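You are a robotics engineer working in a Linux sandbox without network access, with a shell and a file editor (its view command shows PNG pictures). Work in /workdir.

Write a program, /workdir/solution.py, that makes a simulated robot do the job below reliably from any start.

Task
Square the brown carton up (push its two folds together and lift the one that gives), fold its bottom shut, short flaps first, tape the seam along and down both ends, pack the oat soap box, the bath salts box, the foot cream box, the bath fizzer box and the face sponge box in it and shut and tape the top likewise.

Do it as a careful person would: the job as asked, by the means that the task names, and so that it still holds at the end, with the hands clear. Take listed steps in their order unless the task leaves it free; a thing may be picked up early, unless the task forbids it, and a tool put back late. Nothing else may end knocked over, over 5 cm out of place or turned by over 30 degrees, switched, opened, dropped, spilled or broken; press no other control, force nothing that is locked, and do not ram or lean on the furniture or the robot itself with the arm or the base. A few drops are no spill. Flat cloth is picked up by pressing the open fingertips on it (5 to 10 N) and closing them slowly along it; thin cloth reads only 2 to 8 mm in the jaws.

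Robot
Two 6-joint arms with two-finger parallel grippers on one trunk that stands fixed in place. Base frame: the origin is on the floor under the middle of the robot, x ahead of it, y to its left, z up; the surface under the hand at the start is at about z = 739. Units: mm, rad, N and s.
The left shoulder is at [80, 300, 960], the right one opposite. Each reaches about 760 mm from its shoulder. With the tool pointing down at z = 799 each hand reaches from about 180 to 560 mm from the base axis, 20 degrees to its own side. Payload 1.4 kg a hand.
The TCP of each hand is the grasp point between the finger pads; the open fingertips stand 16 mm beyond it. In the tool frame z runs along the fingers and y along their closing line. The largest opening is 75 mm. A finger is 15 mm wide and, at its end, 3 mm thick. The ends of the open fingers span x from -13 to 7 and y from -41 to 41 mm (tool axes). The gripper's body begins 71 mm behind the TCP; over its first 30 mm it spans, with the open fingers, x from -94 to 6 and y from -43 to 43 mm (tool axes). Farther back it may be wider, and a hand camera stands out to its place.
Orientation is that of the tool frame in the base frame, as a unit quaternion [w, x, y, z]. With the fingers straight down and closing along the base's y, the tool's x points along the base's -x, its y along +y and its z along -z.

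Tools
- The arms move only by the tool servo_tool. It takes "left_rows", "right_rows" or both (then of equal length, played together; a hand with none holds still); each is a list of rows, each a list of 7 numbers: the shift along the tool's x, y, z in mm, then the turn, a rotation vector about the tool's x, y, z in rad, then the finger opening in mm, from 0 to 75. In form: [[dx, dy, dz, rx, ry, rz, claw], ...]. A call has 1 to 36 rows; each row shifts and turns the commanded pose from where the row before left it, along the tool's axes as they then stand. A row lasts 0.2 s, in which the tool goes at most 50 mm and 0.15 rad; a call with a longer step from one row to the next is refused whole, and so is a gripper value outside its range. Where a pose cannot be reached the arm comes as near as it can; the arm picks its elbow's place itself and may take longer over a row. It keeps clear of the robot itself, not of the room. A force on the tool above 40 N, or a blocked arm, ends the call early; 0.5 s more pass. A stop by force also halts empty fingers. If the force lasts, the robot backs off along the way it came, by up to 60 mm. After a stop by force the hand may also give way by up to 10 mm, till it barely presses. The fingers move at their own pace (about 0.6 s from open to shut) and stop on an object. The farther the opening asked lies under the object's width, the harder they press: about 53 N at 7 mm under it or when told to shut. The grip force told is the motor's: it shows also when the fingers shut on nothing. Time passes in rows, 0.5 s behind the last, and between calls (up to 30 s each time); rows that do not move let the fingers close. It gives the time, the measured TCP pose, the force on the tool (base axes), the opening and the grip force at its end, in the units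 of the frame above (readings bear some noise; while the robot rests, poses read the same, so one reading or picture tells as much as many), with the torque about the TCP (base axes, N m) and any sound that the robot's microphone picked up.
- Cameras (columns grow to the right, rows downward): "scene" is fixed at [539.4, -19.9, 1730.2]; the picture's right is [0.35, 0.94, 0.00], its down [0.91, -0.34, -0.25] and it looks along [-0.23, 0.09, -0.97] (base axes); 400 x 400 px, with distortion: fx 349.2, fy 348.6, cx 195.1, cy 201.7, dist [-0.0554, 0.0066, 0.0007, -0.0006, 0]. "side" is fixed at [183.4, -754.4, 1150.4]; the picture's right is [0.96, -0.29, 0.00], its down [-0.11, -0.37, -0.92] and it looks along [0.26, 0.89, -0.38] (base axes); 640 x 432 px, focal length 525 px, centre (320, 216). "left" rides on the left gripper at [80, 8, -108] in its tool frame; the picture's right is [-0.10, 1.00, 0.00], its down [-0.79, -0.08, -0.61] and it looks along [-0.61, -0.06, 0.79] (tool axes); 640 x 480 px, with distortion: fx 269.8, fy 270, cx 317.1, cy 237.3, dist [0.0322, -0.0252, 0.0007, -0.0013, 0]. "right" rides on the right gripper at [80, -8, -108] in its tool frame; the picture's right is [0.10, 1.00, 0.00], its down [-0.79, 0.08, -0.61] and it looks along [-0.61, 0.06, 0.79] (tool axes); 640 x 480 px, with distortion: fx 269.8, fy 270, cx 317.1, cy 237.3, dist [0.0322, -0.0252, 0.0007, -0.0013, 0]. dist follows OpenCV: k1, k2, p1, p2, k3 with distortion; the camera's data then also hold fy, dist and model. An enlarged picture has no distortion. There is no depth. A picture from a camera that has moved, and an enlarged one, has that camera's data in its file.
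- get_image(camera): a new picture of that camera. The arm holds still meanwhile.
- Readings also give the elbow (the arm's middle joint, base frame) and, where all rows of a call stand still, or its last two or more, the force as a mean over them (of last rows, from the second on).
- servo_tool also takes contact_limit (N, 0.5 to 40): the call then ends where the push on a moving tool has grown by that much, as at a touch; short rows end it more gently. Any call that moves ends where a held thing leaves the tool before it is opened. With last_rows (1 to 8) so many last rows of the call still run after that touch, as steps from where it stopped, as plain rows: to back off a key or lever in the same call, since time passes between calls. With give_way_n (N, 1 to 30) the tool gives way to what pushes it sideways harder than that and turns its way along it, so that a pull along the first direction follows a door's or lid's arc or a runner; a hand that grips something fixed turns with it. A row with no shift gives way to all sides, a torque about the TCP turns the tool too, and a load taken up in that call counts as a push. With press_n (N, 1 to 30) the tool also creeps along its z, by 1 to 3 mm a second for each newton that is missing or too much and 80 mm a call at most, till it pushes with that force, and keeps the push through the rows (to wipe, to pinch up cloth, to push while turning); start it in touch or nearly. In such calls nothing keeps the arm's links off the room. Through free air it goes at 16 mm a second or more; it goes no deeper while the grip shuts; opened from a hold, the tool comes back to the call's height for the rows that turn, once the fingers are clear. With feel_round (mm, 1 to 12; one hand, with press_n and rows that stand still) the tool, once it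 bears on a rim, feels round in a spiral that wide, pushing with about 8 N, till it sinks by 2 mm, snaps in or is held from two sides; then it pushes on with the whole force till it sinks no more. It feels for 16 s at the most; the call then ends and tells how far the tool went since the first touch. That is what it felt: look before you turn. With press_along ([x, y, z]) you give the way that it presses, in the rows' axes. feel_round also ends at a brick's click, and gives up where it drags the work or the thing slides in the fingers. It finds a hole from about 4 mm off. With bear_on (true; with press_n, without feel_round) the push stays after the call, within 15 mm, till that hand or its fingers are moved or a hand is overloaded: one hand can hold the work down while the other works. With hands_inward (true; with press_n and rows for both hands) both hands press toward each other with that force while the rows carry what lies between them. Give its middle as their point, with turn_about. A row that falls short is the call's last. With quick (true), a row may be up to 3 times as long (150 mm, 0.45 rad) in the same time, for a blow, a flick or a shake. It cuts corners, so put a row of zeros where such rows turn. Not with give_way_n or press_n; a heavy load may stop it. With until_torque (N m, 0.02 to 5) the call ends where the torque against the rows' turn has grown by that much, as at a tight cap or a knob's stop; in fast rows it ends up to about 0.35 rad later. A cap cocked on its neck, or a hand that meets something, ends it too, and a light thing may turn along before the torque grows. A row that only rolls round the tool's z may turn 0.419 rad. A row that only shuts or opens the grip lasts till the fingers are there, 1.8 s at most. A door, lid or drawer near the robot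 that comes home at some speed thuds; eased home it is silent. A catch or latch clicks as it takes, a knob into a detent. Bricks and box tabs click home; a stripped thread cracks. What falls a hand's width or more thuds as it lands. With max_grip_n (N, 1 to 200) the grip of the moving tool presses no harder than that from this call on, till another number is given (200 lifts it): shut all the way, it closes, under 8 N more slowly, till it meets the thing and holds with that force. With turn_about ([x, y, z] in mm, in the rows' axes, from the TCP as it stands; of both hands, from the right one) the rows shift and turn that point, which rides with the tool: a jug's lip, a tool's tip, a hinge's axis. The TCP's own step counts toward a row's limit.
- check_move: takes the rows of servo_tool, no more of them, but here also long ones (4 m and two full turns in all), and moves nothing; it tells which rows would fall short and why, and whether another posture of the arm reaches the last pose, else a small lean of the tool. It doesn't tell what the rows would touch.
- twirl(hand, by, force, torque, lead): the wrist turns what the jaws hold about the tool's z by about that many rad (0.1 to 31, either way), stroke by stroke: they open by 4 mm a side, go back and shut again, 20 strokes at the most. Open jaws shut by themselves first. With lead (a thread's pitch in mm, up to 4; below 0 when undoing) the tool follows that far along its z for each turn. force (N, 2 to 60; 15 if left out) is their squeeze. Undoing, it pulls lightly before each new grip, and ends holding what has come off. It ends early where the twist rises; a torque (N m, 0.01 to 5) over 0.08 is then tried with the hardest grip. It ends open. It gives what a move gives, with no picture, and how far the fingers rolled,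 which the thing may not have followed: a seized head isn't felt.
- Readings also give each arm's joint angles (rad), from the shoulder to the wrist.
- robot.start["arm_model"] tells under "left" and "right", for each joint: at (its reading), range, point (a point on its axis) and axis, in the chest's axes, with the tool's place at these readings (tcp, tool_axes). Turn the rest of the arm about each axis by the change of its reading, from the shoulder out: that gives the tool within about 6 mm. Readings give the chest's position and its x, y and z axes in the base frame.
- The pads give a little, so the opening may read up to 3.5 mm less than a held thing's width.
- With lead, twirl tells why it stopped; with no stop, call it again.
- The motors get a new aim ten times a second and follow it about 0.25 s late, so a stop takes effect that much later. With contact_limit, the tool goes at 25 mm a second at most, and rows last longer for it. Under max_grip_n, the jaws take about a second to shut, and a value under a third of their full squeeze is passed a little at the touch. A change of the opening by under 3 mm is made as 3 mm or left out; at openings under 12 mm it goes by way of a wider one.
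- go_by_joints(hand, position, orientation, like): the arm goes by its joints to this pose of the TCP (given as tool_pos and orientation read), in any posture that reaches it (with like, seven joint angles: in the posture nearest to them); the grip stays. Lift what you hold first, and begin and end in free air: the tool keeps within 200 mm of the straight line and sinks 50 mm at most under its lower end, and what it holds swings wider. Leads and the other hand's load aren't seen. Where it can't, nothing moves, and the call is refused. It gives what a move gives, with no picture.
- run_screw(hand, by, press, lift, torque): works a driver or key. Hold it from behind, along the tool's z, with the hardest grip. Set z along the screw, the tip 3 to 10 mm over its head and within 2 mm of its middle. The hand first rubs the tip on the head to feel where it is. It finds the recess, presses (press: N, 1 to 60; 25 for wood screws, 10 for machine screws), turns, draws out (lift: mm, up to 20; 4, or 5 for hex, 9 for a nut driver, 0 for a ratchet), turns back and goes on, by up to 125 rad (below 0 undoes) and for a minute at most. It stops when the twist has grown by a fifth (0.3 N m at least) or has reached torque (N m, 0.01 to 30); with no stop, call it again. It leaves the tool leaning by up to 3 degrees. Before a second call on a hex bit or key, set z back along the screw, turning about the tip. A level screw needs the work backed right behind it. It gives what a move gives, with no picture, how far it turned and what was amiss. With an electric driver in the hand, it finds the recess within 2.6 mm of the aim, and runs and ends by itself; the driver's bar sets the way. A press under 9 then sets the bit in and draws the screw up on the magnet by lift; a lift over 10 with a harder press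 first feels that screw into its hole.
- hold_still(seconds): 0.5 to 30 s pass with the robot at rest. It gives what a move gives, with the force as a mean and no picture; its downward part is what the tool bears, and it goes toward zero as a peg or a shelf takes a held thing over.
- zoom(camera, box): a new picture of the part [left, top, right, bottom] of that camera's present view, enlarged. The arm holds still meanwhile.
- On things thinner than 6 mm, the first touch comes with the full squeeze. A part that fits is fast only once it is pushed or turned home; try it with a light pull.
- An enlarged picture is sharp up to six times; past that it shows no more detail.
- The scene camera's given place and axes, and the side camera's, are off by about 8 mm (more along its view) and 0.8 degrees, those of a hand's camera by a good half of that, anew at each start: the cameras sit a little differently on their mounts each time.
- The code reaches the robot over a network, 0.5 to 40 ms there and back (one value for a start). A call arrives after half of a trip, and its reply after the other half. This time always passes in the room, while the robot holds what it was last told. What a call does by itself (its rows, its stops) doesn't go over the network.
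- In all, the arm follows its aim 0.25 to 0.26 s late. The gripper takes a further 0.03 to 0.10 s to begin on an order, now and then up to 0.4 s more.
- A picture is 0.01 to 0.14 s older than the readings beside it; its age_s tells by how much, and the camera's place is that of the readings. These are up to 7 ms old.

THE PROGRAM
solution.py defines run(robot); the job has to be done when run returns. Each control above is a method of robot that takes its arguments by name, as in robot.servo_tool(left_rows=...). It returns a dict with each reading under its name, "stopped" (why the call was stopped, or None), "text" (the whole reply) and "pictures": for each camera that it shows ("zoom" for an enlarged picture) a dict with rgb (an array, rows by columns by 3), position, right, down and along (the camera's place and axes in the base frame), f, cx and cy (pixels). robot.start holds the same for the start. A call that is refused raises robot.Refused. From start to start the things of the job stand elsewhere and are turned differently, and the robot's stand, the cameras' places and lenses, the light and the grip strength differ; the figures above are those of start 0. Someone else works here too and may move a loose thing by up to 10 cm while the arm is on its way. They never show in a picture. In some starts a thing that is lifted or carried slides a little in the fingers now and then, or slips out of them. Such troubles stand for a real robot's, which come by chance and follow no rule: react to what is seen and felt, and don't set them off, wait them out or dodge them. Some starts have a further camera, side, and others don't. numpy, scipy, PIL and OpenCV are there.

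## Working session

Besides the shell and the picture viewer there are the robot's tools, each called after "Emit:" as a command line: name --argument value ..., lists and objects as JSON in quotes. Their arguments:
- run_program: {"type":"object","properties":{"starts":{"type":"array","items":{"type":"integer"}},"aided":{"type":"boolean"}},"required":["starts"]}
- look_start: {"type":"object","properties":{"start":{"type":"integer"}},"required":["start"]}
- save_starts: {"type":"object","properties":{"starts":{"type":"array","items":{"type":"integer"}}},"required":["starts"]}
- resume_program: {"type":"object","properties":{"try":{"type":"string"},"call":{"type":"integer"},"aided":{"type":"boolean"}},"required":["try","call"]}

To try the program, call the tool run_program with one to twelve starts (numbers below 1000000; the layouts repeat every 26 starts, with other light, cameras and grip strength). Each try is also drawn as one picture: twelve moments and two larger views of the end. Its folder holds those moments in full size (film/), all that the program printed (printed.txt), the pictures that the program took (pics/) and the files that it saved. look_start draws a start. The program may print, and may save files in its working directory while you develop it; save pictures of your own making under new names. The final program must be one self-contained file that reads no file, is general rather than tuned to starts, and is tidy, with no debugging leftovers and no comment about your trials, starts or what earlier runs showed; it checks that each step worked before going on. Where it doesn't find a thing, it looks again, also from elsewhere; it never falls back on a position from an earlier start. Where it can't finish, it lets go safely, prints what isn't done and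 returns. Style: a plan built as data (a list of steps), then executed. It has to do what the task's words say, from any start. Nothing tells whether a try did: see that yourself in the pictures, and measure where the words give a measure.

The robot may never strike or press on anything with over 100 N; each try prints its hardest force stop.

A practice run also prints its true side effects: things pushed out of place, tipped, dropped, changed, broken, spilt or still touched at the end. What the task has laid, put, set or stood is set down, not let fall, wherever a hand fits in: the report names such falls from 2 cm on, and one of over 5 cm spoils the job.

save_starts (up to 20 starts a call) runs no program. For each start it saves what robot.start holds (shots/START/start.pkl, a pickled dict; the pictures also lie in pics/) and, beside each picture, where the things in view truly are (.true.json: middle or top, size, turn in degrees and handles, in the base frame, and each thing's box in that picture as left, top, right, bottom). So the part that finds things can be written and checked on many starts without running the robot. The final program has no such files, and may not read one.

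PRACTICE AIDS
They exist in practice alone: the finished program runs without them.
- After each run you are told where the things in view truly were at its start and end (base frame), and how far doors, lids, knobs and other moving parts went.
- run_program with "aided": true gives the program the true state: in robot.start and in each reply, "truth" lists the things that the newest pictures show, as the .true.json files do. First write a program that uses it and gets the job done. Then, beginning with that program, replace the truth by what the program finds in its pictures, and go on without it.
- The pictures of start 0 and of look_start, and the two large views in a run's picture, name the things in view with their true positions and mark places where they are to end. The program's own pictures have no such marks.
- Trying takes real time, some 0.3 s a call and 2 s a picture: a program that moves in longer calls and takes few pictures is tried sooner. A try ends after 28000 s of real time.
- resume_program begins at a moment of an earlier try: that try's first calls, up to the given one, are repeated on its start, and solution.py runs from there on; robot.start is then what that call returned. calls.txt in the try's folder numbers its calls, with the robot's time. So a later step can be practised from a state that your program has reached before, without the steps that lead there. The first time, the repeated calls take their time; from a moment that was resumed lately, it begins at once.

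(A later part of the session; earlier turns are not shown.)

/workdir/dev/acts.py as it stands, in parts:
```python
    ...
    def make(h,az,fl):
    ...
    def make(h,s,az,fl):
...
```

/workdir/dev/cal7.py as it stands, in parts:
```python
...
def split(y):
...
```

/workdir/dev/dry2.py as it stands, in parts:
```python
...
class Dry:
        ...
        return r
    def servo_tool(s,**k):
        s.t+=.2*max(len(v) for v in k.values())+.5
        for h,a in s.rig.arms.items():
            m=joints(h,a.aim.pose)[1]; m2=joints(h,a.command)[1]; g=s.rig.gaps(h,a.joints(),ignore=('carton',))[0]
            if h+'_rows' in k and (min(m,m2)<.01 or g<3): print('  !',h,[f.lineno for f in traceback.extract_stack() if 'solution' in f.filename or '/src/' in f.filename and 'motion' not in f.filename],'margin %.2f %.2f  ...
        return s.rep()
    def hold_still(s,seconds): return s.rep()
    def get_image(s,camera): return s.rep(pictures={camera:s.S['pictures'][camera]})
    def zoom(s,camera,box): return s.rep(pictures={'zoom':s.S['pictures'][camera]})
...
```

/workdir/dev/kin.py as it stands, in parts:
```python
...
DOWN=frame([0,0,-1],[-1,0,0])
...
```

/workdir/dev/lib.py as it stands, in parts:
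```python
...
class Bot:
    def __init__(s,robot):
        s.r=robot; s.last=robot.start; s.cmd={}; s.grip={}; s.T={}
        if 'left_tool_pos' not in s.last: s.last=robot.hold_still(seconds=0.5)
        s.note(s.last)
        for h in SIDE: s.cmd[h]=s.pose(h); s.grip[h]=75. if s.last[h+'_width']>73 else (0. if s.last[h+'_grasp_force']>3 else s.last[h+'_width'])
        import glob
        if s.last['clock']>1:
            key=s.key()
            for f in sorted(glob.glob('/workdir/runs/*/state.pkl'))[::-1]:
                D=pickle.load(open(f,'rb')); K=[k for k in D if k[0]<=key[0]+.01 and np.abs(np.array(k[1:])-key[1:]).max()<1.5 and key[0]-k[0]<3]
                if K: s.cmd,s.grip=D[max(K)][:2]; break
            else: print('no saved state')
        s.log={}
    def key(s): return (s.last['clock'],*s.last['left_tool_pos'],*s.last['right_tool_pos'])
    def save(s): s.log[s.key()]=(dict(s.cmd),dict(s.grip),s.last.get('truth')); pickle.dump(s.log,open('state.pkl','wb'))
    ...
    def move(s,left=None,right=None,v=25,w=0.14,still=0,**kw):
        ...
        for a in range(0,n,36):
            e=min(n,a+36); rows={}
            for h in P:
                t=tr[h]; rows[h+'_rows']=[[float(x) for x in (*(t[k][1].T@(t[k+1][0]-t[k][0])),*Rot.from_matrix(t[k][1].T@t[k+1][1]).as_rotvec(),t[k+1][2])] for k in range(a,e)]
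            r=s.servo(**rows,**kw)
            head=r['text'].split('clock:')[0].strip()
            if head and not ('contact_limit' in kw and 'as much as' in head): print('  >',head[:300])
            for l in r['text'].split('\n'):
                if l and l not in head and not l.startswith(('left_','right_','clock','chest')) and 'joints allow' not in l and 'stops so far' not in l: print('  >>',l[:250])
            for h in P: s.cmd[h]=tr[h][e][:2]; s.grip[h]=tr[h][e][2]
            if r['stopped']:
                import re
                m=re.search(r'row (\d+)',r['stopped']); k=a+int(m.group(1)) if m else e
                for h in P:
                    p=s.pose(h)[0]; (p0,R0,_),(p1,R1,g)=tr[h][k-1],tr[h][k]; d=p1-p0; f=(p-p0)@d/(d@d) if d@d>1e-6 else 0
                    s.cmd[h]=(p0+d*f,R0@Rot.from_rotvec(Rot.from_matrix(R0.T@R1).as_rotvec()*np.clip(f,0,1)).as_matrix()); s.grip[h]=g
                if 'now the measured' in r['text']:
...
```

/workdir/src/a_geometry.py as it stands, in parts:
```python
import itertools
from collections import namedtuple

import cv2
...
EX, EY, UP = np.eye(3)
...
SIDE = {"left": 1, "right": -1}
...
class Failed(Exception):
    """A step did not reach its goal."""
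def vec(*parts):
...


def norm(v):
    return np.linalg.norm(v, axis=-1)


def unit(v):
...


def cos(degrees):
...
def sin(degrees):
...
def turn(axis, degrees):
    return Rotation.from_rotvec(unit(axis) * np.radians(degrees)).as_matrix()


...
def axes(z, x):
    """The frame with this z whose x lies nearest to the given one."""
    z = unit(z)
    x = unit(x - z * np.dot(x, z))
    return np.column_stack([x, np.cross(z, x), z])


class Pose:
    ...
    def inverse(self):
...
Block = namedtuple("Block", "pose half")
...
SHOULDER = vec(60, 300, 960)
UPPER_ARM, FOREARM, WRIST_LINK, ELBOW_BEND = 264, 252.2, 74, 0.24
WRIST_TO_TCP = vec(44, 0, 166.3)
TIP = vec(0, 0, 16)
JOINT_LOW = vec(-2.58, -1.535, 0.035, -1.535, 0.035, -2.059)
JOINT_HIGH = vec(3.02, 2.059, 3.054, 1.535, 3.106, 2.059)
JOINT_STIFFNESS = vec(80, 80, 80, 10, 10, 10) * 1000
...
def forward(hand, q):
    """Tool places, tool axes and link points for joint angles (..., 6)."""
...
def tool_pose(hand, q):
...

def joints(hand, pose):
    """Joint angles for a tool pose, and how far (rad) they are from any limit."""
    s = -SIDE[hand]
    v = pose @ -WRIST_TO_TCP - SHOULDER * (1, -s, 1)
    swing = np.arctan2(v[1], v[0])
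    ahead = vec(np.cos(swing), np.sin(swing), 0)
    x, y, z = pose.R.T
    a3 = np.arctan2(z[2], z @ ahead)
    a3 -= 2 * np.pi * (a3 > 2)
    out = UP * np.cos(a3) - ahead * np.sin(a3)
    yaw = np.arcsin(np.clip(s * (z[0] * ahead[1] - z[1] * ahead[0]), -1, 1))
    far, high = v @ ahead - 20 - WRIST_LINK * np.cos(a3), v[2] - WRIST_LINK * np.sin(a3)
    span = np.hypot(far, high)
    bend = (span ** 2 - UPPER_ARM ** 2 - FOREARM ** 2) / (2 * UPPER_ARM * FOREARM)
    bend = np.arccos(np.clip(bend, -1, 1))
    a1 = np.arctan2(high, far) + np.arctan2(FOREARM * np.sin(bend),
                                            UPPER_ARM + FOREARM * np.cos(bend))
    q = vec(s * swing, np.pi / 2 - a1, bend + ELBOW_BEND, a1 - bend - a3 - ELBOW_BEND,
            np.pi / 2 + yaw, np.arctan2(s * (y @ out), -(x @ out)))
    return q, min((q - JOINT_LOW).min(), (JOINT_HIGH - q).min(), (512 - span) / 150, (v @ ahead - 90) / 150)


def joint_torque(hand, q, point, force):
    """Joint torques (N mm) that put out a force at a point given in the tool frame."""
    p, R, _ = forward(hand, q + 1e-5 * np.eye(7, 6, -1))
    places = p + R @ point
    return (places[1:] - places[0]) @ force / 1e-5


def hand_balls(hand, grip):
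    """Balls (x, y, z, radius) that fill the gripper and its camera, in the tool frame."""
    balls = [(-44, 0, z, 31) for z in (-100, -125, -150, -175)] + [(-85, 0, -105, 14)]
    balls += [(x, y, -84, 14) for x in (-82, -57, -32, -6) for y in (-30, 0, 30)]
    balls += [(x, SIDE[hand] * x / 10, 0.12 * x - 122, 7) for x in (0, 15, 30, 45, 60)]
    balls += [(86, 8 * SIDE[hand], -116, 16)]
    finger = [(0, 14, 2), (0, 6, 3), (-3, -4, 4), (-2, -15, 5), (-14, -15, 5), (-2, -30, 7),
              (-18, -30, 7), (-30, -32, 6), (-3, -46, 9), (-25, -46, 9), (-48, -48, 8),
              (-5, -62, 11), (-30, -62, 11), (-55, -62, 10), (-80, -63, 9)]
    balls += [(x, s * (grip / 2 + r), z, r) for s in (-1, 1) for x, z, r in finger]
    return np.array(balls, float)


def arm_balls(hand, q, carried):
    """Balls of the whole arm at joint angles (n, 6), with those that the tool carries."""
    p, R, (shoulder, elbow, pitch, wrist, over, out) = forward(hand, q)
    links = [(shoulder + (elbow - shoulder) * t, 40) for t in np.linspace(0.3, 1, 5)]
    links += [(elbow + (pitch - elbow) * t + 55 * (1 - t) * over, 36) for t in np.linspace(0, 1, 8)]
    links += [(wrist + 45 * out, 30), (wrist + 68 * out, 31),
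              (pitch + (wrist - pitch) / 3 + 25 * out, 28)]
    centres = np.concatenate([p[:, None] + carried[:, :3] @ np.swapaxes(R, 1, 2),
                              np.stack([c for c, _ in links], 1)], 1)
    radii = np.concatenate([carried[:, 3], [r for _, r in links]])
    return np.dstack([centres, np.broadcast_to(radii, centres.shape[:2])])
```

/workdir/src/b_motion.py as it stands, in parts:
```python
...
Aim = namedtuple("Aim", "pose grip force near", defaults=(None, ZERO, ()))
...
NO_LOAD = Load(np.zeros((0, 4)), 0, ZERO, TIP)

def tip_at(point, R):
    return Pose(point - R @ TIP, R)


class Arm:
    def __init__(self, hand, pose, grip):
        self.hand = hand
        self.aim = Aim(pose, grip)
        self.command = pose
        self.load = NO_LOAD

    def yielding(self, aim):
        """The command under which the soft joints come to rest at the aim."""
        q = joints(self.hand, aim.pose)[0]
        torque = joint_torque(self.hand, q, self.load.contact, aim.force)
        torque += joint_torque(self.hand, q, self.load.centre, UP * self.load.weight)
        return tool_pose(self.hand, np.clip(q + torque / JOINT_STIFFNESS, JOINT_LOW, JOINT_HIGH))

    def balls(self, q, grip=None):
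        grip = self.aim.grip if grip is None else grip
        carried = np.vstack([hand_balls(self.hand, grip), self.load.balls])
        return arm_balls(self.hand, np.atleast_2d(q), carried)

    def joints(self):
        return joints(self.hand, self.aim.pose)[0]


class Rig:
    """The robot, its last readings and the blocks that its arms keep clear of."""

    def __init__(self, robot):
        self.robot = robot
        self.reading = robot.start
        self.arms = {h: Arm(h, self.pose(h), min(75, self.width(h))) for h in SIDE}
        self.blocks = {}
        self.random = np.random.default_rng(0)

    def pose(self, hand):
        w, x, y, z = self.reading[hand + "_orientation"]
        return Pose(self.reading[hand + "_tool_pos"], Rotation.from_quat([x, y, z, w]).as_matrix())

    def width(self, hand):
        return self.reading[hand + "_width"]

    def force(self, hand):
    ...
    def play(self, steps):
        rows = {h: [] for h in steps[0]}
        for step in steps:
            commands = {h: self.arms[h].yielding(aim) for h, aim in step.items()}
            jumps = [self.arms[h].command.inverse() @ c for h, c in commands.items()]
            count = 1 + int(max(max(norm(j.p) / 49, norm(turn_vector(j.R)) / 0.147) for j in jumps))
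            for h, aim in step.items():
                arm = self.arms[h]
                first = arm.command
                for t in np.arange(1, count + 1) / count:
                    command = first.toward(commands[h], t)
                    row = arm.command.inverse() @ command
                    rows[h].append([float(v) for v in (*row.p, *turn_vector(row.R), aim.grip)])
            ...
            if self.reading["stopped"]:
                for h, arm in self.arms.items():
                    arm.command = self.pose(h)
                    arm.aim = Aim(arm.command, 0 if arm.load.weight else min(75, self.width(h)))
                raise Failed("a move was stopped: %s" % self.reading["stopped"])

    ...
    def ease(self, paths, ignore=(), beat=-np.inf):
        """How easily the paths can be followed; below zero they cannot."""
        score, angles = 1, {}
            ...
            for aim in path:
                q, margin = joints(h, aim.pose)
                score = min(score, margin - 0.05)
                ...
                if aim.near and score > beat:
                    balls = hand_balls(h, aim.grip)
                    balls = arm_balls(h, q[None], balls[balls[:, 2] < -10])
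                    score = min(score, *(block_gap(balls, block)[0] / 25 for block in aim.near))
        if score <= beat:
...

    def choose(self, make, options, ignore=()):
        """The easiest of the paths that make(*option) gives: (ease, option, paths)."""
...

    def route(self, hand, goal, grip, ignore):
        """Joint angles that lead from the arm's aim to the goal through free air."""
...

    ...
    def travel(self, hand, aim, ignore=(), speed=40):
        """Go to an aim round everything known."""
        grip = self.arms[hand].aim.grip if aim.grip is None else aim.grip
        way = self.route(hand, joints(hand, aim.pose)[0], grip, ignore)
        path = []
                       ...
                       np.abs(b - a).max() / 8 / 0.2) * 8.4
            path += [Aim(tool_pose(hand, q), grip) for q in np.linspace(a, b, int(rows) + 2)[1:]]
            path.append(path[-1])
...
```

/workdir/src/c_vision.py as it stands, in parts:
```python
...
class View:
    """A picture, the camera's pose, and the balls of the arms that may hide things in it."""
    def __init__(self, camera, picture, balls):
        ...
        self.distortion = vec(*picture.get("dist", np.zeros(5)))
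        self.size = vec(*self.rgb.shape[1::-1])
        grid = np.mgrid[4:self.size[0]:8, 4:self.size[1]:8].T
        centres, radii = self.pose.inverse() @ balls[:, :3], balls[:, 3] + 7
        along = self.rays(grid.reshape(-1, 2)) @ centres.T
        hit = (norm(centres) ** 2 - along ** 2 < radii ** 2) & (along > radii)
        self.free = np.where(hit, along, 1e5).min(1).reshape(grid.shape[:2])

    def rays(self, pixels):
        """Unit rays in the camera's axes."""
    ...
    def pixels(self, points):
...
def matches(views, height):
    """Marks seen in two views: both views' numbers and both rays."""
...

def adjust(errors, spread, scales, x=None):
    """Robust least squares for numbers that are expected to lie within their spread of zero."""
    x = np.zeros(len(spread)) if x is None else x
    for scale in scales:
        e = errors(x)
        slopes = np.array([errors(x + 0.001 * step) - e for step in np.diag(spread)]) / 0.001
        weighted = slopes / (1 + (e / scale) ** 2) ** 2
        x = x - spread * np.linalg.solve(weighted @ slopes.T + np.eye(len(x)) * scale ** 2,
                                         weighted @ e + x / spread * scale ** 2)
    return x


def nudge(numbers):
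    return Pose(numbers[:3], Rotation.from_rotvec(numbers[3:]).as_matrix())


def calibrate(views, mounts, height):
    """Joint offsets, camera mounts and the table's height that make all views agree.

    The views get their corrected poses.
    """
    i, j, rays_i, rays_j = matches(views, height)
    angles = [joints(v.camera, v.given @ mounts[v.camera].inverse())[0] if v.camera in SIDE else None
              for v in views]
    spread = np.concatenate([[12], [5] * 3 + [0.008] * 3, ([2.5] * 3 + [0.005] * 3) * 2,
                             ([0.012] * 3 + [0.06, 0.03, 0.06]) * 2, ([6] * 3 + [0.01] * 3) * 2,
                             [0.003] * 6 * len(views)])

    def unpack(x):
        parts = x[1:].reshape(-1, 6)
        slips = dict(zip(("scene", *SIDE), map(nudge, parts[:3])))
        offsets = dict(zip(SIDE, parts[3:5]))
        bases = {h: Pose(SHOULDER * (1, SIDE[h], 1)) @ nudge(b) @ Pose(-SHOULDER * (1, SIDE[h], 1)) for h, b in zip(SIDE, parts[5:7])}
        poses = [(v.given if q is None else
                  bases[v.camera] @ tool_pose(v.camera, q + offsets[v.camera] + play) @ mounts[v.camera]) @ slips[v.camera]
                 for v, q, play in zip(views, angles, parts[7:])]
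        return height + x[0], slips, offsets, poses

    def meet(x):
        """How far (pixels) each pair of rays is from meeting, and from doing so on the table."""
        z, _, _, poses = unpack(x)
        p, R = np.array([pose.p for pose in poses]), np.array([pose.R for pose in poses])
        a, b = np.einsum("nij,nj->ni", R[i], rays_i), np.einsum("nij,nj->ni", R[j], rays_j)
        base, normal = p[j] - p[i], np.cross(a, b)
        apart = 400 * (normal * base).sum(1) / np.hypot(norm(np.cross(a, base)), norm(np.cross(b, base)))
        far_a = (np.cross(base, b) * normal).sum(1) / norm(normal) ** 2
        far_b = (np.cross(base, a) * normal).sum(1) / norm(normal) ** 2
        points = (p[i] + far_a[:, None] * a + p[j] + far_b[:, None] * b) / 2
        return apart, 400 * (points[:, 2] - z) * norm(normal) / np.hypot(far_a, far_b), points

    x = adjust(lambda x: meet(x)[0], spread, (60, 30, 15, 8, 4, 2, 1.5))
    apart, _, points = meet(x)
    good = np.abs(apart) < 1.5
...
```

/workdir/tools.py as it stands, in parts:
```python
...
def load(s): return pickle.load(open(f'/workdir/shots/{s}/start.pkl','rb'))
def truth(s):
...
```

```bash
cd /workdir && mkdir -p old && cp -r src old/src3 && cp -r dev old/dev3 && python3 - <<'EOF'
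s=open('src/a_geometry.py').read()
s=s.replace("import itertools\n","import itertools\nimport math\n")
s=s.replace('''def norm(v):
    return np.linalg.norm(v, axis=-1)
''','''def norm(v):
    return np.sqrt(np.square(v).sum(-1))
''')
s=s.replace('''    return Rotation.from_rotvec(unit(axis) * np.radians(degrees)).as_matrix()''','''    return cv2.Rodrigues(unit(axis) * math.radians(degrees))[0]''')
s=s.replace('''    return np.column_stack([x, np.cross(z, x), z])''','''    y = z[1] * x[2] - z[2] * x[1], z[2] * x[0] - z[0] * x[2], z[0] * x[1] - z[1] * x[0]
    return np.array([x, y, z]).T''')
a=s.index("def joints(hand, pose):"); b=s.index("def joint_torque")
s=s[:a]+'''def joints(hand, pose):
    """Joint angles for a tool pose, and a margin to the stretched and the folded arm."""
    s = -SIDE[hand]
    vx, vy, vz = (pose.p - pose.R @ WRIST_TO_TCP - SHOULDER * (1, -s, 1)).tolist()
    swing, radius = math.atan2(vy, vx), math.hypot(vx, vy)
    ahead, across, up = (turn(UP, -math.degrees(swing)) @ pose.R).tolist()
    a3 = math.atan2(up[2], ahead[2])
    a3 -= 2 * math.pi * (a3 > 2)
    out = [u * math.cos(a3) - a * math.sin(a3) for a, u in zip(ahead, up)]
    far, high = radius - 20 - WRIST_LINK * math.cos(a3), vz - WRIST_LINK * math.sin(a3)
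    span = math.hypot(far, high)
    bend = math.acos(min(1, (span ** 2 - UPPER_ARM ** 2 - FOREARM ** 2) / (2 * UPPER_ARM * FOREARM))
                     if span > 20 else -1)
    a1 = math.atan2(high, far) + math.atan2(FOREARM * math.sin(bend),
                                            UPPER_ARM + FOREARM * math.cos(bend))
    q = vec(s * swing, math.pi / 2 - a1, bend + ELBOW_BEND, a1 - bend - a3 - ELBOW_BEND,
            math.atan2(math.hypot(ahead[2], up[2]), -s * across[2]), math.atan2(s * out[1], -out[0]))
    return q, min(512 - span, radius - 90) / 150


'''+s[b:]
open('src/a_geometry.py','w').write(s)
s=open('src/b_motion.py').read()
a=s.index("class Arm:"); b=s.index("    def width(self, hand):")
s=s[:a]+'''class Arm:
    """One arm. Its poses are true ones; its joint angles and its command are the motors'."""

    def __init__(self, hand):
        self.hand = hand
        self.base, self.offsets = Pose(), np.zeros(6)
        self.aim = self.command = None
        self.load = NO_LOAD

    def pose_at(self, q):
        return self.base @ tool_pose(self.hand, q + self.offsets)

    def solve(self, pose):
        """Joint angles for a pose, and how far (rad) they are from any limit."""
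        q, margin = joints(self.hand, self.base.inverse() @ pose)
        q -= self.offsets
        return q, min(margin, *(q - JOINT_LOW).tolist(), *(JOINT_HIGH - q).tolist())

    def joints(self):
        return self.solve(self.aim.pose)[0]

    def yielding(self, aim):
        """The joint angles under whose command the soft joints come to rest at the aim."""
        q = self.solve(aim.pose)[0]
        torque = joint_torque(self.hand, q + self.offsets, self.load.contact, aim.force)
        torque += joint_torque(self.hand, q + self.offsets, self.load.centre, UP * self.load.weight)
        return np.clip(q + torque / JOINT_STIFFNESS, JOINT_LOW, JOINT_HIGH)

    def balls(self, q, grip=None):
        grip = self.aim.grip if grip is None else grip
        carried = np.vstack([hand_balls(self.hand, grip), self.load.balls])
        balls = arm_balls(self.hand, np.atleast_2d(q) + self.offsets, carried)
        balls[..., :3] = self.base @ balls[..., :3]
        return balls


class Rig:
    """The robot, its last readings and the blocks that its arms keep clear of."""

    def __init__(self, robot):
        self.robot = robot
        self.reading = robot.start
        self.arms = {h: Arm(h) for h in SIDE}
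        self.blocks = {}
        self.random = np.random.default_rng(0)
        self.take_stock()

    def take_stock(self):
        """Take the measured poses for the commanded ones."""
        for h, arm in self.arms.items():
            arm.command = self.read_pose(h)
            arm.aim = Aim(self.pose(h), 0 if arm.load.weight else min(75, max(0, self.width(h))))

    def read_pose(self, hand):
        w, x, y, z = self.reading[hand + "_orientation"]
        return Pose(self.reading[hand + "_tool_pos"], Rotation.from_quat([x, y, z, w]).as_matrix())

    def angles(self, hand):
        return joints(hand, self.read_pose(hand))[0]

    def pose(self, hand):
        return self.arms[hand].pose_at(self.angles(hand))

'''+s[b:]
s=s.replace("commands = {h: self.arms[h].yielding(aim) for h, aim in step.items()}","commands = {h: tool_pose(h, self.arms[h].yielding(aim)) for h, aim in step.items()}")
s=s.replace('''                for h, arm in self.arms.items():
                    arm.command = self.pose(h)
                    arm.aim = Aim(arm.command, 0 if arm.load.weight else min(75, self.width(h)))
''','''                self.take_stock()
''')
s=s.replace("q, margin = joints(h, aim.pose)","q, margin = self.arms[h].solve(aim.pose)")
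s=s.replace('''                    balls = hand_balls(h, aim.grip)
                    balls = arm_balls(h, q[None], balls[balls[:, 2] < -10])
''','''                    balls = self.arms[h].balls(q, aim.grip)[:, FINGERTIP_BALLS:]
''')
s=s.replace("way = self.route(hand, joints(hand, aim.pose)[0], grip, ignore)","way = self.route(hand, self.arms[hand].solve(aim.pose)[0], grip, ignore)")
s=s.replace("path += [Aim(tool_pose(hand, q), grip)","path += [Aim(self.arms[hand].pose_at(q), grip)")
open('src/b_motion.py','w').write(s)
s=open('src/a_geometry.py').read()
a=s.index("def hand_balls"); b=s.index("def arm_balls")
s=s[:a]+'''@functools.lru_cache(maxsize=64)
def hand_balls(hand, grip):
    """Balls (x, y, z, radius) that fill the gripper, from its tips on, and its camera."""
    finger = [(0, 14, 2), (0, 6, 3), (-3, -4, 4), (-2, -15, 5), (-14, -15, 5), (-2, -30, 7),
              (-18, -30, 7), (-30, -32, 6), (-3, -46, 9), (-25, -46, 9), (-48, -48, 8),
              (-5, -62, 11), (-30, -62, 11), (-55, -62, 10), (-80, -63, 9)]
    balls = [(x, s * (grip / 2 + r), z, r) for x, z, r in finger for s in (-1, 1)]
    balls += [(-44, 0, z, 31) for z in (-100, -125, -150, -175)] + [(-85, 0, -105, 14)]
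    balls += [(x, y, -84, 14) for x in (-82, -57, -32, -6) for y in (-30, 0, 30)]
    balls += [(x, SIDE[hand] * x / 10, 0.12 * x - 122, 7) for x in (0, 15, 30, 45, 60)]
    return np.array(balls + [(86, 8 * SIDE[hand], -116, 16)], float)


'''+s[b:]
s=s.replace("import itertools\n","import functools\nimport itertools\n").replace("TIP = vec(0, 0, 16)\n","TIP = vec(0, 0, 16)\nFINGERTIP_BALLS = 6\n")
open('src/a_geometry.py','w').write(s)
s=open('src/c_vision.py').read()
a=s.index("def nudge")
s=s[:a]+'''def nudge(numbers):
    return Pose(numbers[:3], cv2.Rodrigues(numbers[3:])[0])


class Eyes:
    """The cameras. For each it keeps the given mount and how the true one differs from that."""

    HOME = vec(0, 0.3, 1.58, 1.26, 1.57, 0)

    def __init__(self, rig):
        self.rig = rig
        first = {c: self.view(c, rig.robot.start["pictures"][c]) for c in ("scene", *SIDE)}
        self.scene = first["scene"]
        self.mounts = {h: rig.read_pose(h).inverse() @ first[h].given for h in SIDE}
        self.slips = {c: Pose() for c in first}

    def view(self, camera, picture):
        rig = self.rig
        balls = [arm.balls(rig.angles(h), round(rig.width(h)))[0] for h, arm in rig.arms.items()]
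        return View(camera, picture, np.vstack(balls))

    def angles(self, view):
        return joints(view.camera, view.given @ self.mounts[view.camera].inverse())[0]

    def look(self, camera, at=None, span=400):
        """A new view; with a point to look at, an enlarged one about so many mm wide."""
        if at is None:
            picture = self.rig.robot.get_image(camera=camera)["pictures"][camera]
        else:
            half = int(min(span / 2 * self.scene.focal[0] / norm(at - self.scene.pose.p),
                           *self.scene.size / 2))
            u, v = np.clip(self.scene.pixels(at), half, self.scene.size - half).astype(int).tolist()
            box = [u - half, v - half, u + half, v + half]
            picture = self.rig.robot.zoom(camera=camera, box=box)["pictures"]["zoom"]
        view = self.view(camera, picture)
        if camera in SIDE:
            view.pose = self.rig.arms[camera].pose_at(self.angles(view)) @ self.mounts[camera]
        view.pose = view.pose @ self.slips[camera]
        return view.masked()

    def calibrate(self, views, height):
        """Correct arms, cameras and views so that the views agree.

        Gives the table's height and the places of the marks that were seen twice.
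        """
        i, j, rays_i, rays_j = matches(views, height)
        angles = [self.angles(v) if v.camera in SIDE else None for v in views]
        spread = np.concatenate([[12], [4, 4, 8] + [0.008] * 3, [2.5, 2.5, 5, 0.004, 0.004, 0.004] * 2,
                                 [0.008, 0.01, 0.015, 0.06, 0.03, 0.06] * 2, ([3] * 3 + [0.01] * 3) * 2,
                                 [0.002] * 6 * len(views)])

        def unpack(x):
            parts = x[1:].reshape(-1, 6)
            self.slips = dict(zip(("scene", *SIDE), map(nudge, parts[:3])))
            for (h, arm), offsets, base in zip(self.rig.arms.items(), parts[3:5], parts[5:7]):
                home, bent = forward(h, [self.HOME, self.HOME + offsets])[0]
                arm.offsets, arm.base = offsets, Pose(home) @ nudge(base) @ Pose(-bent)
            for view, q, play in zip(views, angles, parts[7:]):
                c = view.camera
                pose = view.given if q is None else self.rig.arms[c].pose_at(q + play) @ self.mounts[c]
                view.pose = pose @ self.slips[c]
            return np.array([v.pose.p for v in views]), np.array([v.pose.R for v in views])

        def meet(x):
            """How far (pixels) each pair of rays is from meeting, and from doing so on the table."""
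            p, R = unpack(x)
            a, b = np.einsum("nij,nj->ni", R[i], rays_i), np.einsum("nij,nj->ni", R[j], rays_j)
            normal, by_a, by_b = np.cross(a, b), np.cross(p[j] - p[i], a), np.cross(p[j] - p[i], b)
            far_a, far_b = ((by * normal).sum(1) / norm(normal) ** 2 for by in (by_b, by_a))
            points = (p[i] + far_a[:, None] * a + p[j] + far_b[:, None] * b) / 2
            return (400 * (by_a * b).sum(1) / np.hypot(norm(by_a), norm(by_b)),
                    400 * (points[:, 2] - height - x[0]) * norm(normal) / np.hypot(far_a, far_b), points)

        x = adjust(lambda x: meet(x)[0], spread * (np.arange(len(spread)) < 43), (60, 30, 15, 8, 4, 3))
        x = adjust(lambda x: meet(x)[0], spread, (4, 2, 1.5), x)
        apart, _, points = meet(x)
        good = np.abs(apart) < 1.5
        level = good & (np.abs(points[:, 2] - height) < 35)
        if level.sum() < 100:
            raise Failed("the cameras find too few marks in common")
        x[0] = np.percentile(points[level, 2], 25) - height
        used = np.concatenate([good, level])
        x = adjust(lambda x: np.concatenate(meet(x)[:2])[used], spread, (1.5, 1, 1, 1), x)
        points = meet(x)[2]
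        self.x = x  # DEV
        for h, arm in self.rig.arms.items():
            arm.aim = arm.aim._replace(pose=arm.pose_at(joints(h, arm.command)[0]))
        self.scene.pose = self.scene.given @ self.slips["scene"]
        return height + x[0], points[good]
'''
s=s.replace('''        self.size = vec(*self.rgb.shape[1::-1])
        grid =''','''        self.size = vec(*self.rgb.shape[1::-1])
        self.balls, self.free = balls, None

    def masked(self):
        """Work out how far the sight is free in each cell of 8 by 8 pixels."""
        grid =''').replace("self.pose.inverse() @ balls[:, :3], balls[:, 3] + 7","self.pose.inverse() @ self.balls[:, :3], self.balls[:, 3] + 7").replace('''reshape(grid.shape[:2])
''','''reshape(grid.shape[:2])
        return self
''')
a=s.index("def adjust"); b=s.index("def nudge")
s=s[:a]+'''def adjust(errors, spread, scales, x=None):
    """Robust least squares for numbers that are expected to lie within their spread of zero."""
    x = np.zeros(len(spread)) if x is None else x
    steps = np.diag(spread)[spread > 0]
    for scale in scales:
        e = errors(x)
        slopes = np.array([errors(x + 0.001 * step) - e for step in steps]) / 0.001
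        weighted = slopes / (1 + (e / scale) ** 2) ** 2 / scale ** 2
        x = x - np.linalg.solve(weighted @ slopes.T + np.eye(len(steps)),
                                weighted @ e + x[spread > 0] / spread[spread > 0]) @ steps
    return x


'''+s[b:]
open('src/c_vision.py','w').write(s)
EOF
cat > dev/cal9.py <<'EOF'
import sys; sys.path[:0]=['/workdir/src','/workdir/dev','/workdir']
from c_vision import *
import pickle,time,tools
np.set_printoptions(precision=1,suppress=True,linewidth=170)
for run,sel in (('054_start5',None),('055_start3',None),('055_start6',None),('052_start10',[1,2,3,4,*range(5,12),*range(21,28)]),('052_start10',[1,2,3,4,*range(12,21),*range(28,37)])):
    D=pickle.load(open(f'/workdir/runs/{run}/views.pkl','rb')); n=int(run.split('t')[-1])
    class R:
        start=tools.load(n)
        def get_image(camera): return dict(pictures={camera:d['pic']})
    rig=Rig(R); eyes=Eyes(rig); V=[]
    for d in (D[1:] if sel is None else [D[k] for k in sel]):
        rig.reading=d['reading']; V.append(eyes.look(d['kind'] if d['kind'] in SIDE else 'scene'))
    t=time.time(); z,pts=eyes.calibrate(V,739); x=eyes.x[1:].reshape(-1,6)
    print(run,'z %.1f true %d'%(z,tools.truth(n)['brown carton']['foot_top_z'][0]),'t %.0f'%(time.time()-t),len(pts),'scene',x[0,:3],np.degrees(x[0,3:]),'play %.2f'%np.degrees(x[11:].std()))
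    for k in (0,1): print('   mount',x[1+k,:3],'off',np.degrees(x[3+k]),'base',x[5+k,:3],np.degrees(x[5+k,3:]))
EOF
python3 dev/cal9.py
```

```text
054_start5 z 717.1 true 735 t 12 387 scene [ 3.6 -1.4  4.6] [-0.   0.7 -0.4] play 0.03
   mount [-2.9 -2.4 -7.4] off [-0.3  0.1  0.2  2.4 -0.  -2.9] base [ 1.4 -1.6  1. ] [-0.1 -0.   0.5]
   mount [ 4.5 -0.  -1.5] off [-0.8  0.  -0.1  1.5  0.5 -1.8] base [0.7 1.  0.8] [ 0.6  0.2 -1.3]Traceback (most recent call last):
  File "/workdir/dev/cal9.py", line 13, in <module>
    t=time.time(); z,pts=eyes.calibrate(V,739); x=eyes.x[1:].reshape(-1,6)
                         ~~~~~~~~~~~~~~^^^^^^^
  File "/workdir/src/c_vision.py", line 197, in calibrate
    raise Failed("the cameras find too few marks in common")
a_geometry.Failed: the cameras find too few marks in common
```

```bash
cd /workdir && sed -i 's/up\[2\]), -s \* across\[2\])/up[2]), s * across[2])/' src/a_geometry.py && python3 - <<'EOF'
import sys; sys.path[:0]=['src']
from a_geometry import *
import time
rng=np.random.default_rng(0); bad=0;n=0
for k in range(2000):
    h=['left','right'][k%2]; q=rng.uniform(JOINT_LOW,JOINT_HIGH); a,m=joints(h,tool_pose(h,q))
    w=forward(h,q)[2]; 
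    if (w[3]-w[0])@(w[0]-SHOULDER*(1,SIDE[h],1))>0 and q[2]>.25: n+=1; bad+=norm(a-q)>1e-5
P=tool_pose(h,q); t=time.time(); [joints(h,P) for _ in range(1000)]; print(n,bad,time.time()-t)
EOF
python3 dev/cal9.py
```

```text
1414 4 0.01646709442138672
054_start5 z 736.5 true 735 t 15 7377 scene [-0.2  3.6  1. ] [ 0.2  0.4 -0.4] play 0.06
   mount [-3.8 -1.  -7.4] off [ 0.2  0.6  0.5 -0.2  0.6 -2.3] base [ 0.4 -1.   0.7] [ 0.2 -1.  -0.3]
   mount [ 2.3  3.1 -2.1] off [ 0.2  0.6 -0.  -0.3  1.8  2.6] base [-1.7 -0.4  0. ] [-0.2 -0.9  0.2]
055_start3 z 745.5 true 745 t 17 7430 scene [-3.8 -1.2 10.8] [ 0.2 -0.5  0. ] play 0.06
   mount [-2.1 -0.6  5.9] off [-0.1  0.3 -0.1  6.2 -1.3  1. ] base [ 1.2 -1.1  1.6] [ 0.4 -0.6  0.2]
   mount [ 4.1  4.3 -7.5] off [ 0.   0.4 -0.  -1.8  0.5  3.1] base [ 0.9  0.3 -0.5] [-0.1 -0.8  0. ]
055_start6 z 741.3 true 741 t 16 8310 scene [ 3.1  0.8 -2.4] [-0.8  0.1  0.1] play 0.06
   mount [ 1.8 -4.5  4.8] off [-0.2  0.5  0.1 -2.8 -1.5 -0.7] base [ 0.6 -0.8  0.2] [ 0.4 -0.9  0.3]
   mount [ -0.5  -2.5 -11. ] off [-0.1  0.1 -0.2  1.6 -1.2  0.9] base [ 0.9  1.9 -0.6] [-0.2 -0.5 -0.2]
052_start10 z 746.9 true 748 t 13 3958 scene [-1.6  0.4  3.8] [ 0.2 -0.1 -0.7] play 0.11
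   mount [ 2.3 -2.1 -1.4] off [ 0.2  0.9 -0.4 -0.5  1.1 -2.5] base [ 1.2  0.2 -0.8] [ 0.  -1.1 -0.2]
   mount [ 2.9  1.  -3.3] off [ 0.1  0.5 -1.8  6.4  0.1  5.2] base [-1.6  0.6  0.9] [-0.2 -0.2  0.1]
052_start10 z 748.1 true 748 t 19 7486 scene [-2.1  1.7 10. ] [ 0.2 -0.1 -0.7] play 0.17
   mount [ 1.8 -2.7  0.6] off [ 0.1  1.1 -0.4 -0.6  1.1 -2.8] base [ 1.7 -0.2  1.1] [-0.2 -1.4 -0.1]
   mount [ 2.5  1.8 -4. ] off [ 0.2  0.9 -2.8  7.6  0.2  5.4] base [-2.5  1.2 -0. ] [-0.4 -0.4  0.3]
```

```bash
cd /workdir && sed -i 's/\[0.008, 0.01, 0.015, 0.06, 0.03, 0.06\]/[0.008, 0.012, 0.025, 0.06, 0.03, 0.06]/' src/c_vision.py && python3 - <<'EOF'
s=open('src/c_vision.py').read()
s=s.replace('''    def calibrate(self, views, height):''','''    def peer(self, hand, target, distance, slant=30, avoid=None):
        """Bring a hand's camera over a target, from another side than the view to avoid."""
        mount = self.mounts[hand]

        def over(R):
            sight = R @ mount.R @ unit((0, -0.35, 1))
            if sight[2] < -cos(slant) and (avoid is None or sight @ unit(target - avoid.pose.p) < cos(20)):
                return {hand: [Aim(Pose(target - sight * distance - R @ mount.p, R), 75)]}

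        self.rig.travel(hand, self.rig.choose("a look", over, zip(TURNS))[hand][0])
        return self.look(hand)

    def calibrate(self, views, height):''')
open('src/c_vision.py','w').write(s)
s=open('src/b_motion.py').read()
a=s.index("    def choose"); b=s.index("    def route")
s=s[:a]+'''    def best(self, make, options, ignore=(), enough=np.inf, least=-np.inf):
        """The easiest of the paths that make(*option) gives: (ease, option, paths)."""
        best = (least, None, None)
        for option in options:
            paths = make(*option)
            score = self.ease(paths, ignore, best[0]) if paths else least
            if score > best[0]:
                best = (score, option, paths)
            if score >= enough:
                break
        return best

    def choose(self, purpose, make, options, ignore=()):
        paths = self.best(make, options, ignore, least=-0.1)[2]
        if not paths:
            raise Failed("the arms have no room for " + purpose)
        return paths

'''+s[b:]
s=s.replace('''

def tip_at''','''DOWN = axes(-UP, -EX)
TURNS = [turn(UP, way) @ turn(EY, -lean) @ turn(UP, roll - way) @ DOWN
         for lean in range(0, 76, 15)
         for way in np.linspace(0, 360, max(1, round(22 * sin(lean))), endpoint=False)
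         for roll in range(0, 360, 30)]
PARKED = vec(0.1, -0.7, 2.1, 1.15, 1.57, 0)


def tip_at''',1)
s+='''
    def park(self, *hands):
        for h in hands or SIDE:
            if norm(self.arms[h].joints() - PARKED) > 0.02:
                self.travel(h, Aim(self.arms[h].pose_at(PARKED)))
'''
open('src/b_motion.py','w').write(s)
EOF
cat > dev/dbg.py <<'EOF'
import sys,os,glob,pickle,time,copy; sys.path[:0]=['/workdir/src','/workdir/dev','/workdir']
from c_vision import *
from lib import carton as _carton
np.set_printoptions(precision=1,suppress=True,linewidth=170)
DRY=bool(os.environ.get('DRY'))
def records(f):
    out=[]
    with open(f,'rb') as h:
        while True:
            try: out.append(pickle.load(h))
            except (EOFError,pickle.UnpicklingError): return out
class Spy:
    """wraps the robot: keeps truth, reports odd texts, saves state for resuming"""
    def __init__(s,robot):
        s._r=robot; s.Refused=robot.Refused; s.T={}; s.keep=None; s.start=robot.start; s.n=0
        if 'left_tool_pos' not in s.start: s.start=robot.hold_still(seconds=.5)
        s._note(s.start); s.last=s.start
    def __reduce__(s): return (int,())
    def _note(s,r):
        if r.get('truth'): s.T={**s.T,**{t['name'].replace('brown carton ',''):t for t in r['truth']}}
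    @staticmethod
    def key(r): return (r['clock'],*r['left_tool_pos'],*r['right_tool_pos'])
    def saved(s):
        if DRY: return s._r.saved
        key=s.key(s.start)
        if key[0]<1: return None
        for f in sorted(glob.glob('/workdir/runs/*/state3.pkl'))[::-1]:
            K=[(k,b) for k,b,T in records(f) if -.01<=key[0]-k[0]<35 and np.abs(np.array(k[1:])-key[1:]).max()<1.0]
            if K: return pickle.loads(K[-1][1])
        print('no saved state')
    def save(s):
        if s.keep and not DRY:
            with open('state3.pkl','ab') as f: pickle.dump((s.key(s.last),pickle.dumps(s.keep()),s.T),f)
    def __getattr__(s,n):
        f=getattr(s._r,n)
        def g(**k):
            if n in('servo_tool','hold_still'): s.save()
            r=f(**k)
            if 'left_tool_pos' in r: s.last=r
            if n=='servo_tool':
                s.T={}
                for l in r['text'].split('\n'):
                    if l and not l.startswith(('left_','right_','clock','chest')) and 'joints allow' not in l and 'stops so far' not in l: print('  >>',l[:250])
            s._note(r); return r
        return g
EOF
cat > solution.py <<'EOF'
import sys; sys.path.insert(0,'/workdir/dev')
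from dbg import *
SURVEY=[(-0.03,0.13,2.53,-0.35,1.13,1.62),(-0.01,0.46,1.95,0.53,0.68,1.43),(1.0,0.56,0.96,1.33,1.82,1.69),(0.84,0.83,0.83,1.18,1.72,-0.83),(0.89,-0.08,2.62,0,2.41,-1.8),(0.24,0.25,1.26,1.36,1.21,-1.45)]
def run(robot):
    rig=Rig(Spy(robot)); eyes=Eyes(rig); V=[]; T={}
    if DRY: robot.rig=rig
    rig.blocks={'low':Block(Pose((900,0,750)),vec(750,1200,80)),'far':Block(Pose((800,0,850)),vec(240,900,400)),'wall':Block(Pose((400,580,1000)),vec(900,200,900))}
    def keep(v): V.append(v); T.update(rig.robot.T)
    rig.park('right','left')
    keep(eyes.look('scene'))
    for y in (-330,0,330): keep(eyes.look('scene',vec(520,y,739),500))
    for h in SIDE:
        for q in SURVEY: rig.travel(h,Aim(tool_pose(h,q),75)); keep(eyes.look(h))
        keep(eyes.peer(h,vec(500,330,739) if h=='left' else vec(430,-520,739),390,35)); 
        if DRY: print(rig.arms[h].joints(),V[-1].pose.p)
        rig.park(h); keep(eyes.look(h))
    pickle.dump((V,T,eyes),open('survey.pkl','wb'))
EOF
for s in 3 14; do python3 dev/dry2.py $s; done
```

```text
[ 0.7  0.1  2.1  0.8  2.4 -0.9] [ 228.4  139.  1067.5]
[ 0.2  0.   2.2  0.7  2.3 -0.9] [ 242.7  -93.1 1065.1]
dry ok: cpu 1.5 robot 60 s
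[ 0.7  0.1  2.1  0.8  2.4 -0.9] [ 224.2  147.9 1093. ]
[ 0.2  0.   2.2  0.7  2.3 -0.9] [ 243.2  -93.2 1061.9]
dry ok: cpu 1.4 robot 60 s
```

Emit:
run_program --starts '[9]' --aided true

```text
start 9: the program ran to its end; ended at 64 s after 38 calls; force stops 0; side effects: none; picture: runs/056_start9/film.png
truly, at the start (base frame, mm): oat soap box middle [556.0, 3.0, 770.0], turned 43.0 degrees; brown carton inside top [468.0, -195.0, 825.0], turned -116.0 degrees; bath salts box middle [493.0, 68.0, 773.0], turned 48.0 degrees; foot cream box middle [593.0, 105.0, 770.0], turned -43.0 degrees; bath fizzer box middle [682.0, 129.0, 774.0], turned -49.0 degrees; face sponge box middle [617.0, 191.0, 769.0], turned -40.0 degrees; brown carton back bottom flap middle [363.0, -311.0, 758.0], turned to 0.0 degrees (shut 90.0, open 0.0); brown carton right bottom flap middle [351.0, -344.0, 751.0], turned to -0.0 degrees (shut 90.0, open 0.0); brown carton front bottom flap middle [428.0, -176.0, 749.0], turned to 0.0 degrees (shut 90.0, open 0.0); brown carton left bottom flap middle [447.0, -146.0, 755.0], turned to 0.0 degrees (shut 90.0, open 0.0); brown carton back wall middle [443.0, -349.0, 758.0], turned to 178.0 degrees (shut 90.0, open 0.0); brown carton right wall middle [428.0, -381.0, 751.0], turned to 2.0 degrees (shut 90.0, open 0.0); brown carton left wall middle [524.0, -183.0, 755.0], turned to 2.0 degrees (shut 90.0, open 0.0); brown carton back top flap middle [523.0, -388.0, 758.0], turned to 0.0 degrees (shut 90.0, open 0.0); gift tray middle [583.0, 95.0, 753.0], turned -45.0 degrees; brown carton front top flap middle [588.0, -253.0, 749.0], turned to 0.0 degrees (shut 90.0, open 0.0)
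truly, at the end (base frame, mm): brown carton middle [508.0, -215.0, 749.0], turned -116.0 degrees; oat soap box middle [556.0, 3.0, 770.0], turned 43.0 degrees; brown carton inside top [468.0, -195.0, 825.0], turned -116.0 degrees; bath salts box middle [493.0, 68.0, 773.0], turned 48.0 degrees; foot cream box middle [593.0, 105.0, 770.0], turned -43.0 degrees; bath fizzer box middle [682.0, 129.0, 774.0], turned -49.0 degrees; face sponge box middle [617.0, 191.0, 769.0], turned -40.0 degrees; brown carton back bottom flap middle [363.0, -311.0, 758.0], turned to 0.0 degrees (shut 90.0, open 0.0); brown carton right bottom flap middle [351.0, -344.0, 751.0], turned to -0.0 degrees (shut 90.0, open 0.0); brown carton back wall middle [443.0, -349.0, 758.0], turned to 178.0 degrees (shut 90.0, open 0.0); brown carton right wall middle [428.0, -381.0, 751.0], turned to 2.0 degrees (shut 90.0, open 0.0); brown carton front bottom flap middle [428.0, -176.0, 749.0], turned to 0.0 degrees (shut 90.0, open 0.0); brown carton left bottom flap middle [447.0, -146.0, 755.0], turned to 0.0 degrees (shut 90.0, open 0.0); brown carton left wall middle [524.0, -183.0, 755.0], turned to 2.0 degrees (shut 90.0, open 0.0); brown carton back top flap middle [523.0, -388.0, 758.0], turned to 0.0 degrees (shut 90.0, open 0.0); red tape gun middle [431.0, -566.0, 783.0], turned -17.0 degrees
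truly, parts that move: brown carton back bottom flap turns from 90 (shut) to 0 (open) degrees: 0 at the start, 0 to 0 on the way, 0 at the end; brown carton right bottom flap turns from 90 (shut) to 0 (open) degrees: -0 at the start, -0 to -0 on the way, -0 at the end; brown carton front bottom flap turns from 90 (shut) to 0 (open) degrees: 0 at the start, 0 to 0 on the way, 0 at the end; brown carton left bottom flap turns from 90 (shut) to 0 (open) degrees: 0 at the start, 0 to 0 on the way, 0 at the end; brown carton back wall turns from 90 (shut) to 0 (open) degrees: 178 at the start, 178 to 178 on the way, 178 at the end; brown carton right wall turns from 90 (shut) to 0 (open) degrees: 2 at the start, 2 to 2 on the way, 2 at the end; brown carton left wall turns from 90 (shut) to 0 (open) degrees: 2 at the start, 2 to 2 on the way, 2 at the end; brown carton back top flap turns from 90 (shut) to 0 (open) degrees: 0 at the start, 0 to 0 on the way, 0 at the end
```

```bash
cd /workdir && python3 - <<'EOF'
import sys; sys.path.insert(0,'dev')
from dbg import *
import tools
V,T,eyes=pickle.load(open('runs/056_start9/survey.pkl','rb'))
ims=[]
for k in (0,1,2,3,10,11,18,19):
    v=V[k]; m=np.kron(v.free<2000,np.ones((8,8))).astype(np.uint8); im=v.rgb.copy(); im[m!=cv2.erode(m,np.ones((3,3)))]=(0,255,0); ims.append(cv2.resize(im,None,fx=.7,fy=.7))
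tools.grid(ims,4,'v/a.png')
EOF
```

```text
(no output)
```

View /workdir/v/a.png

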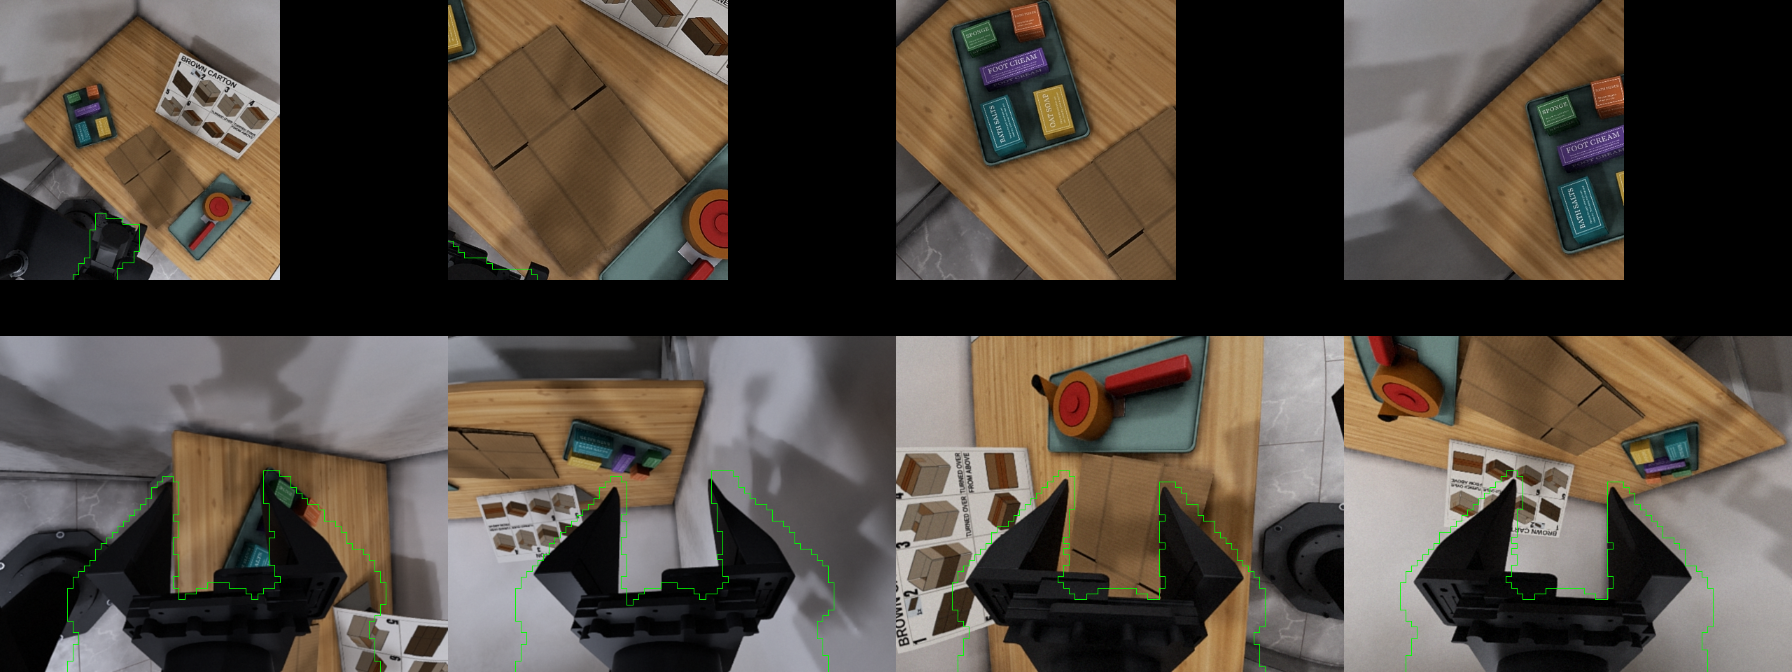

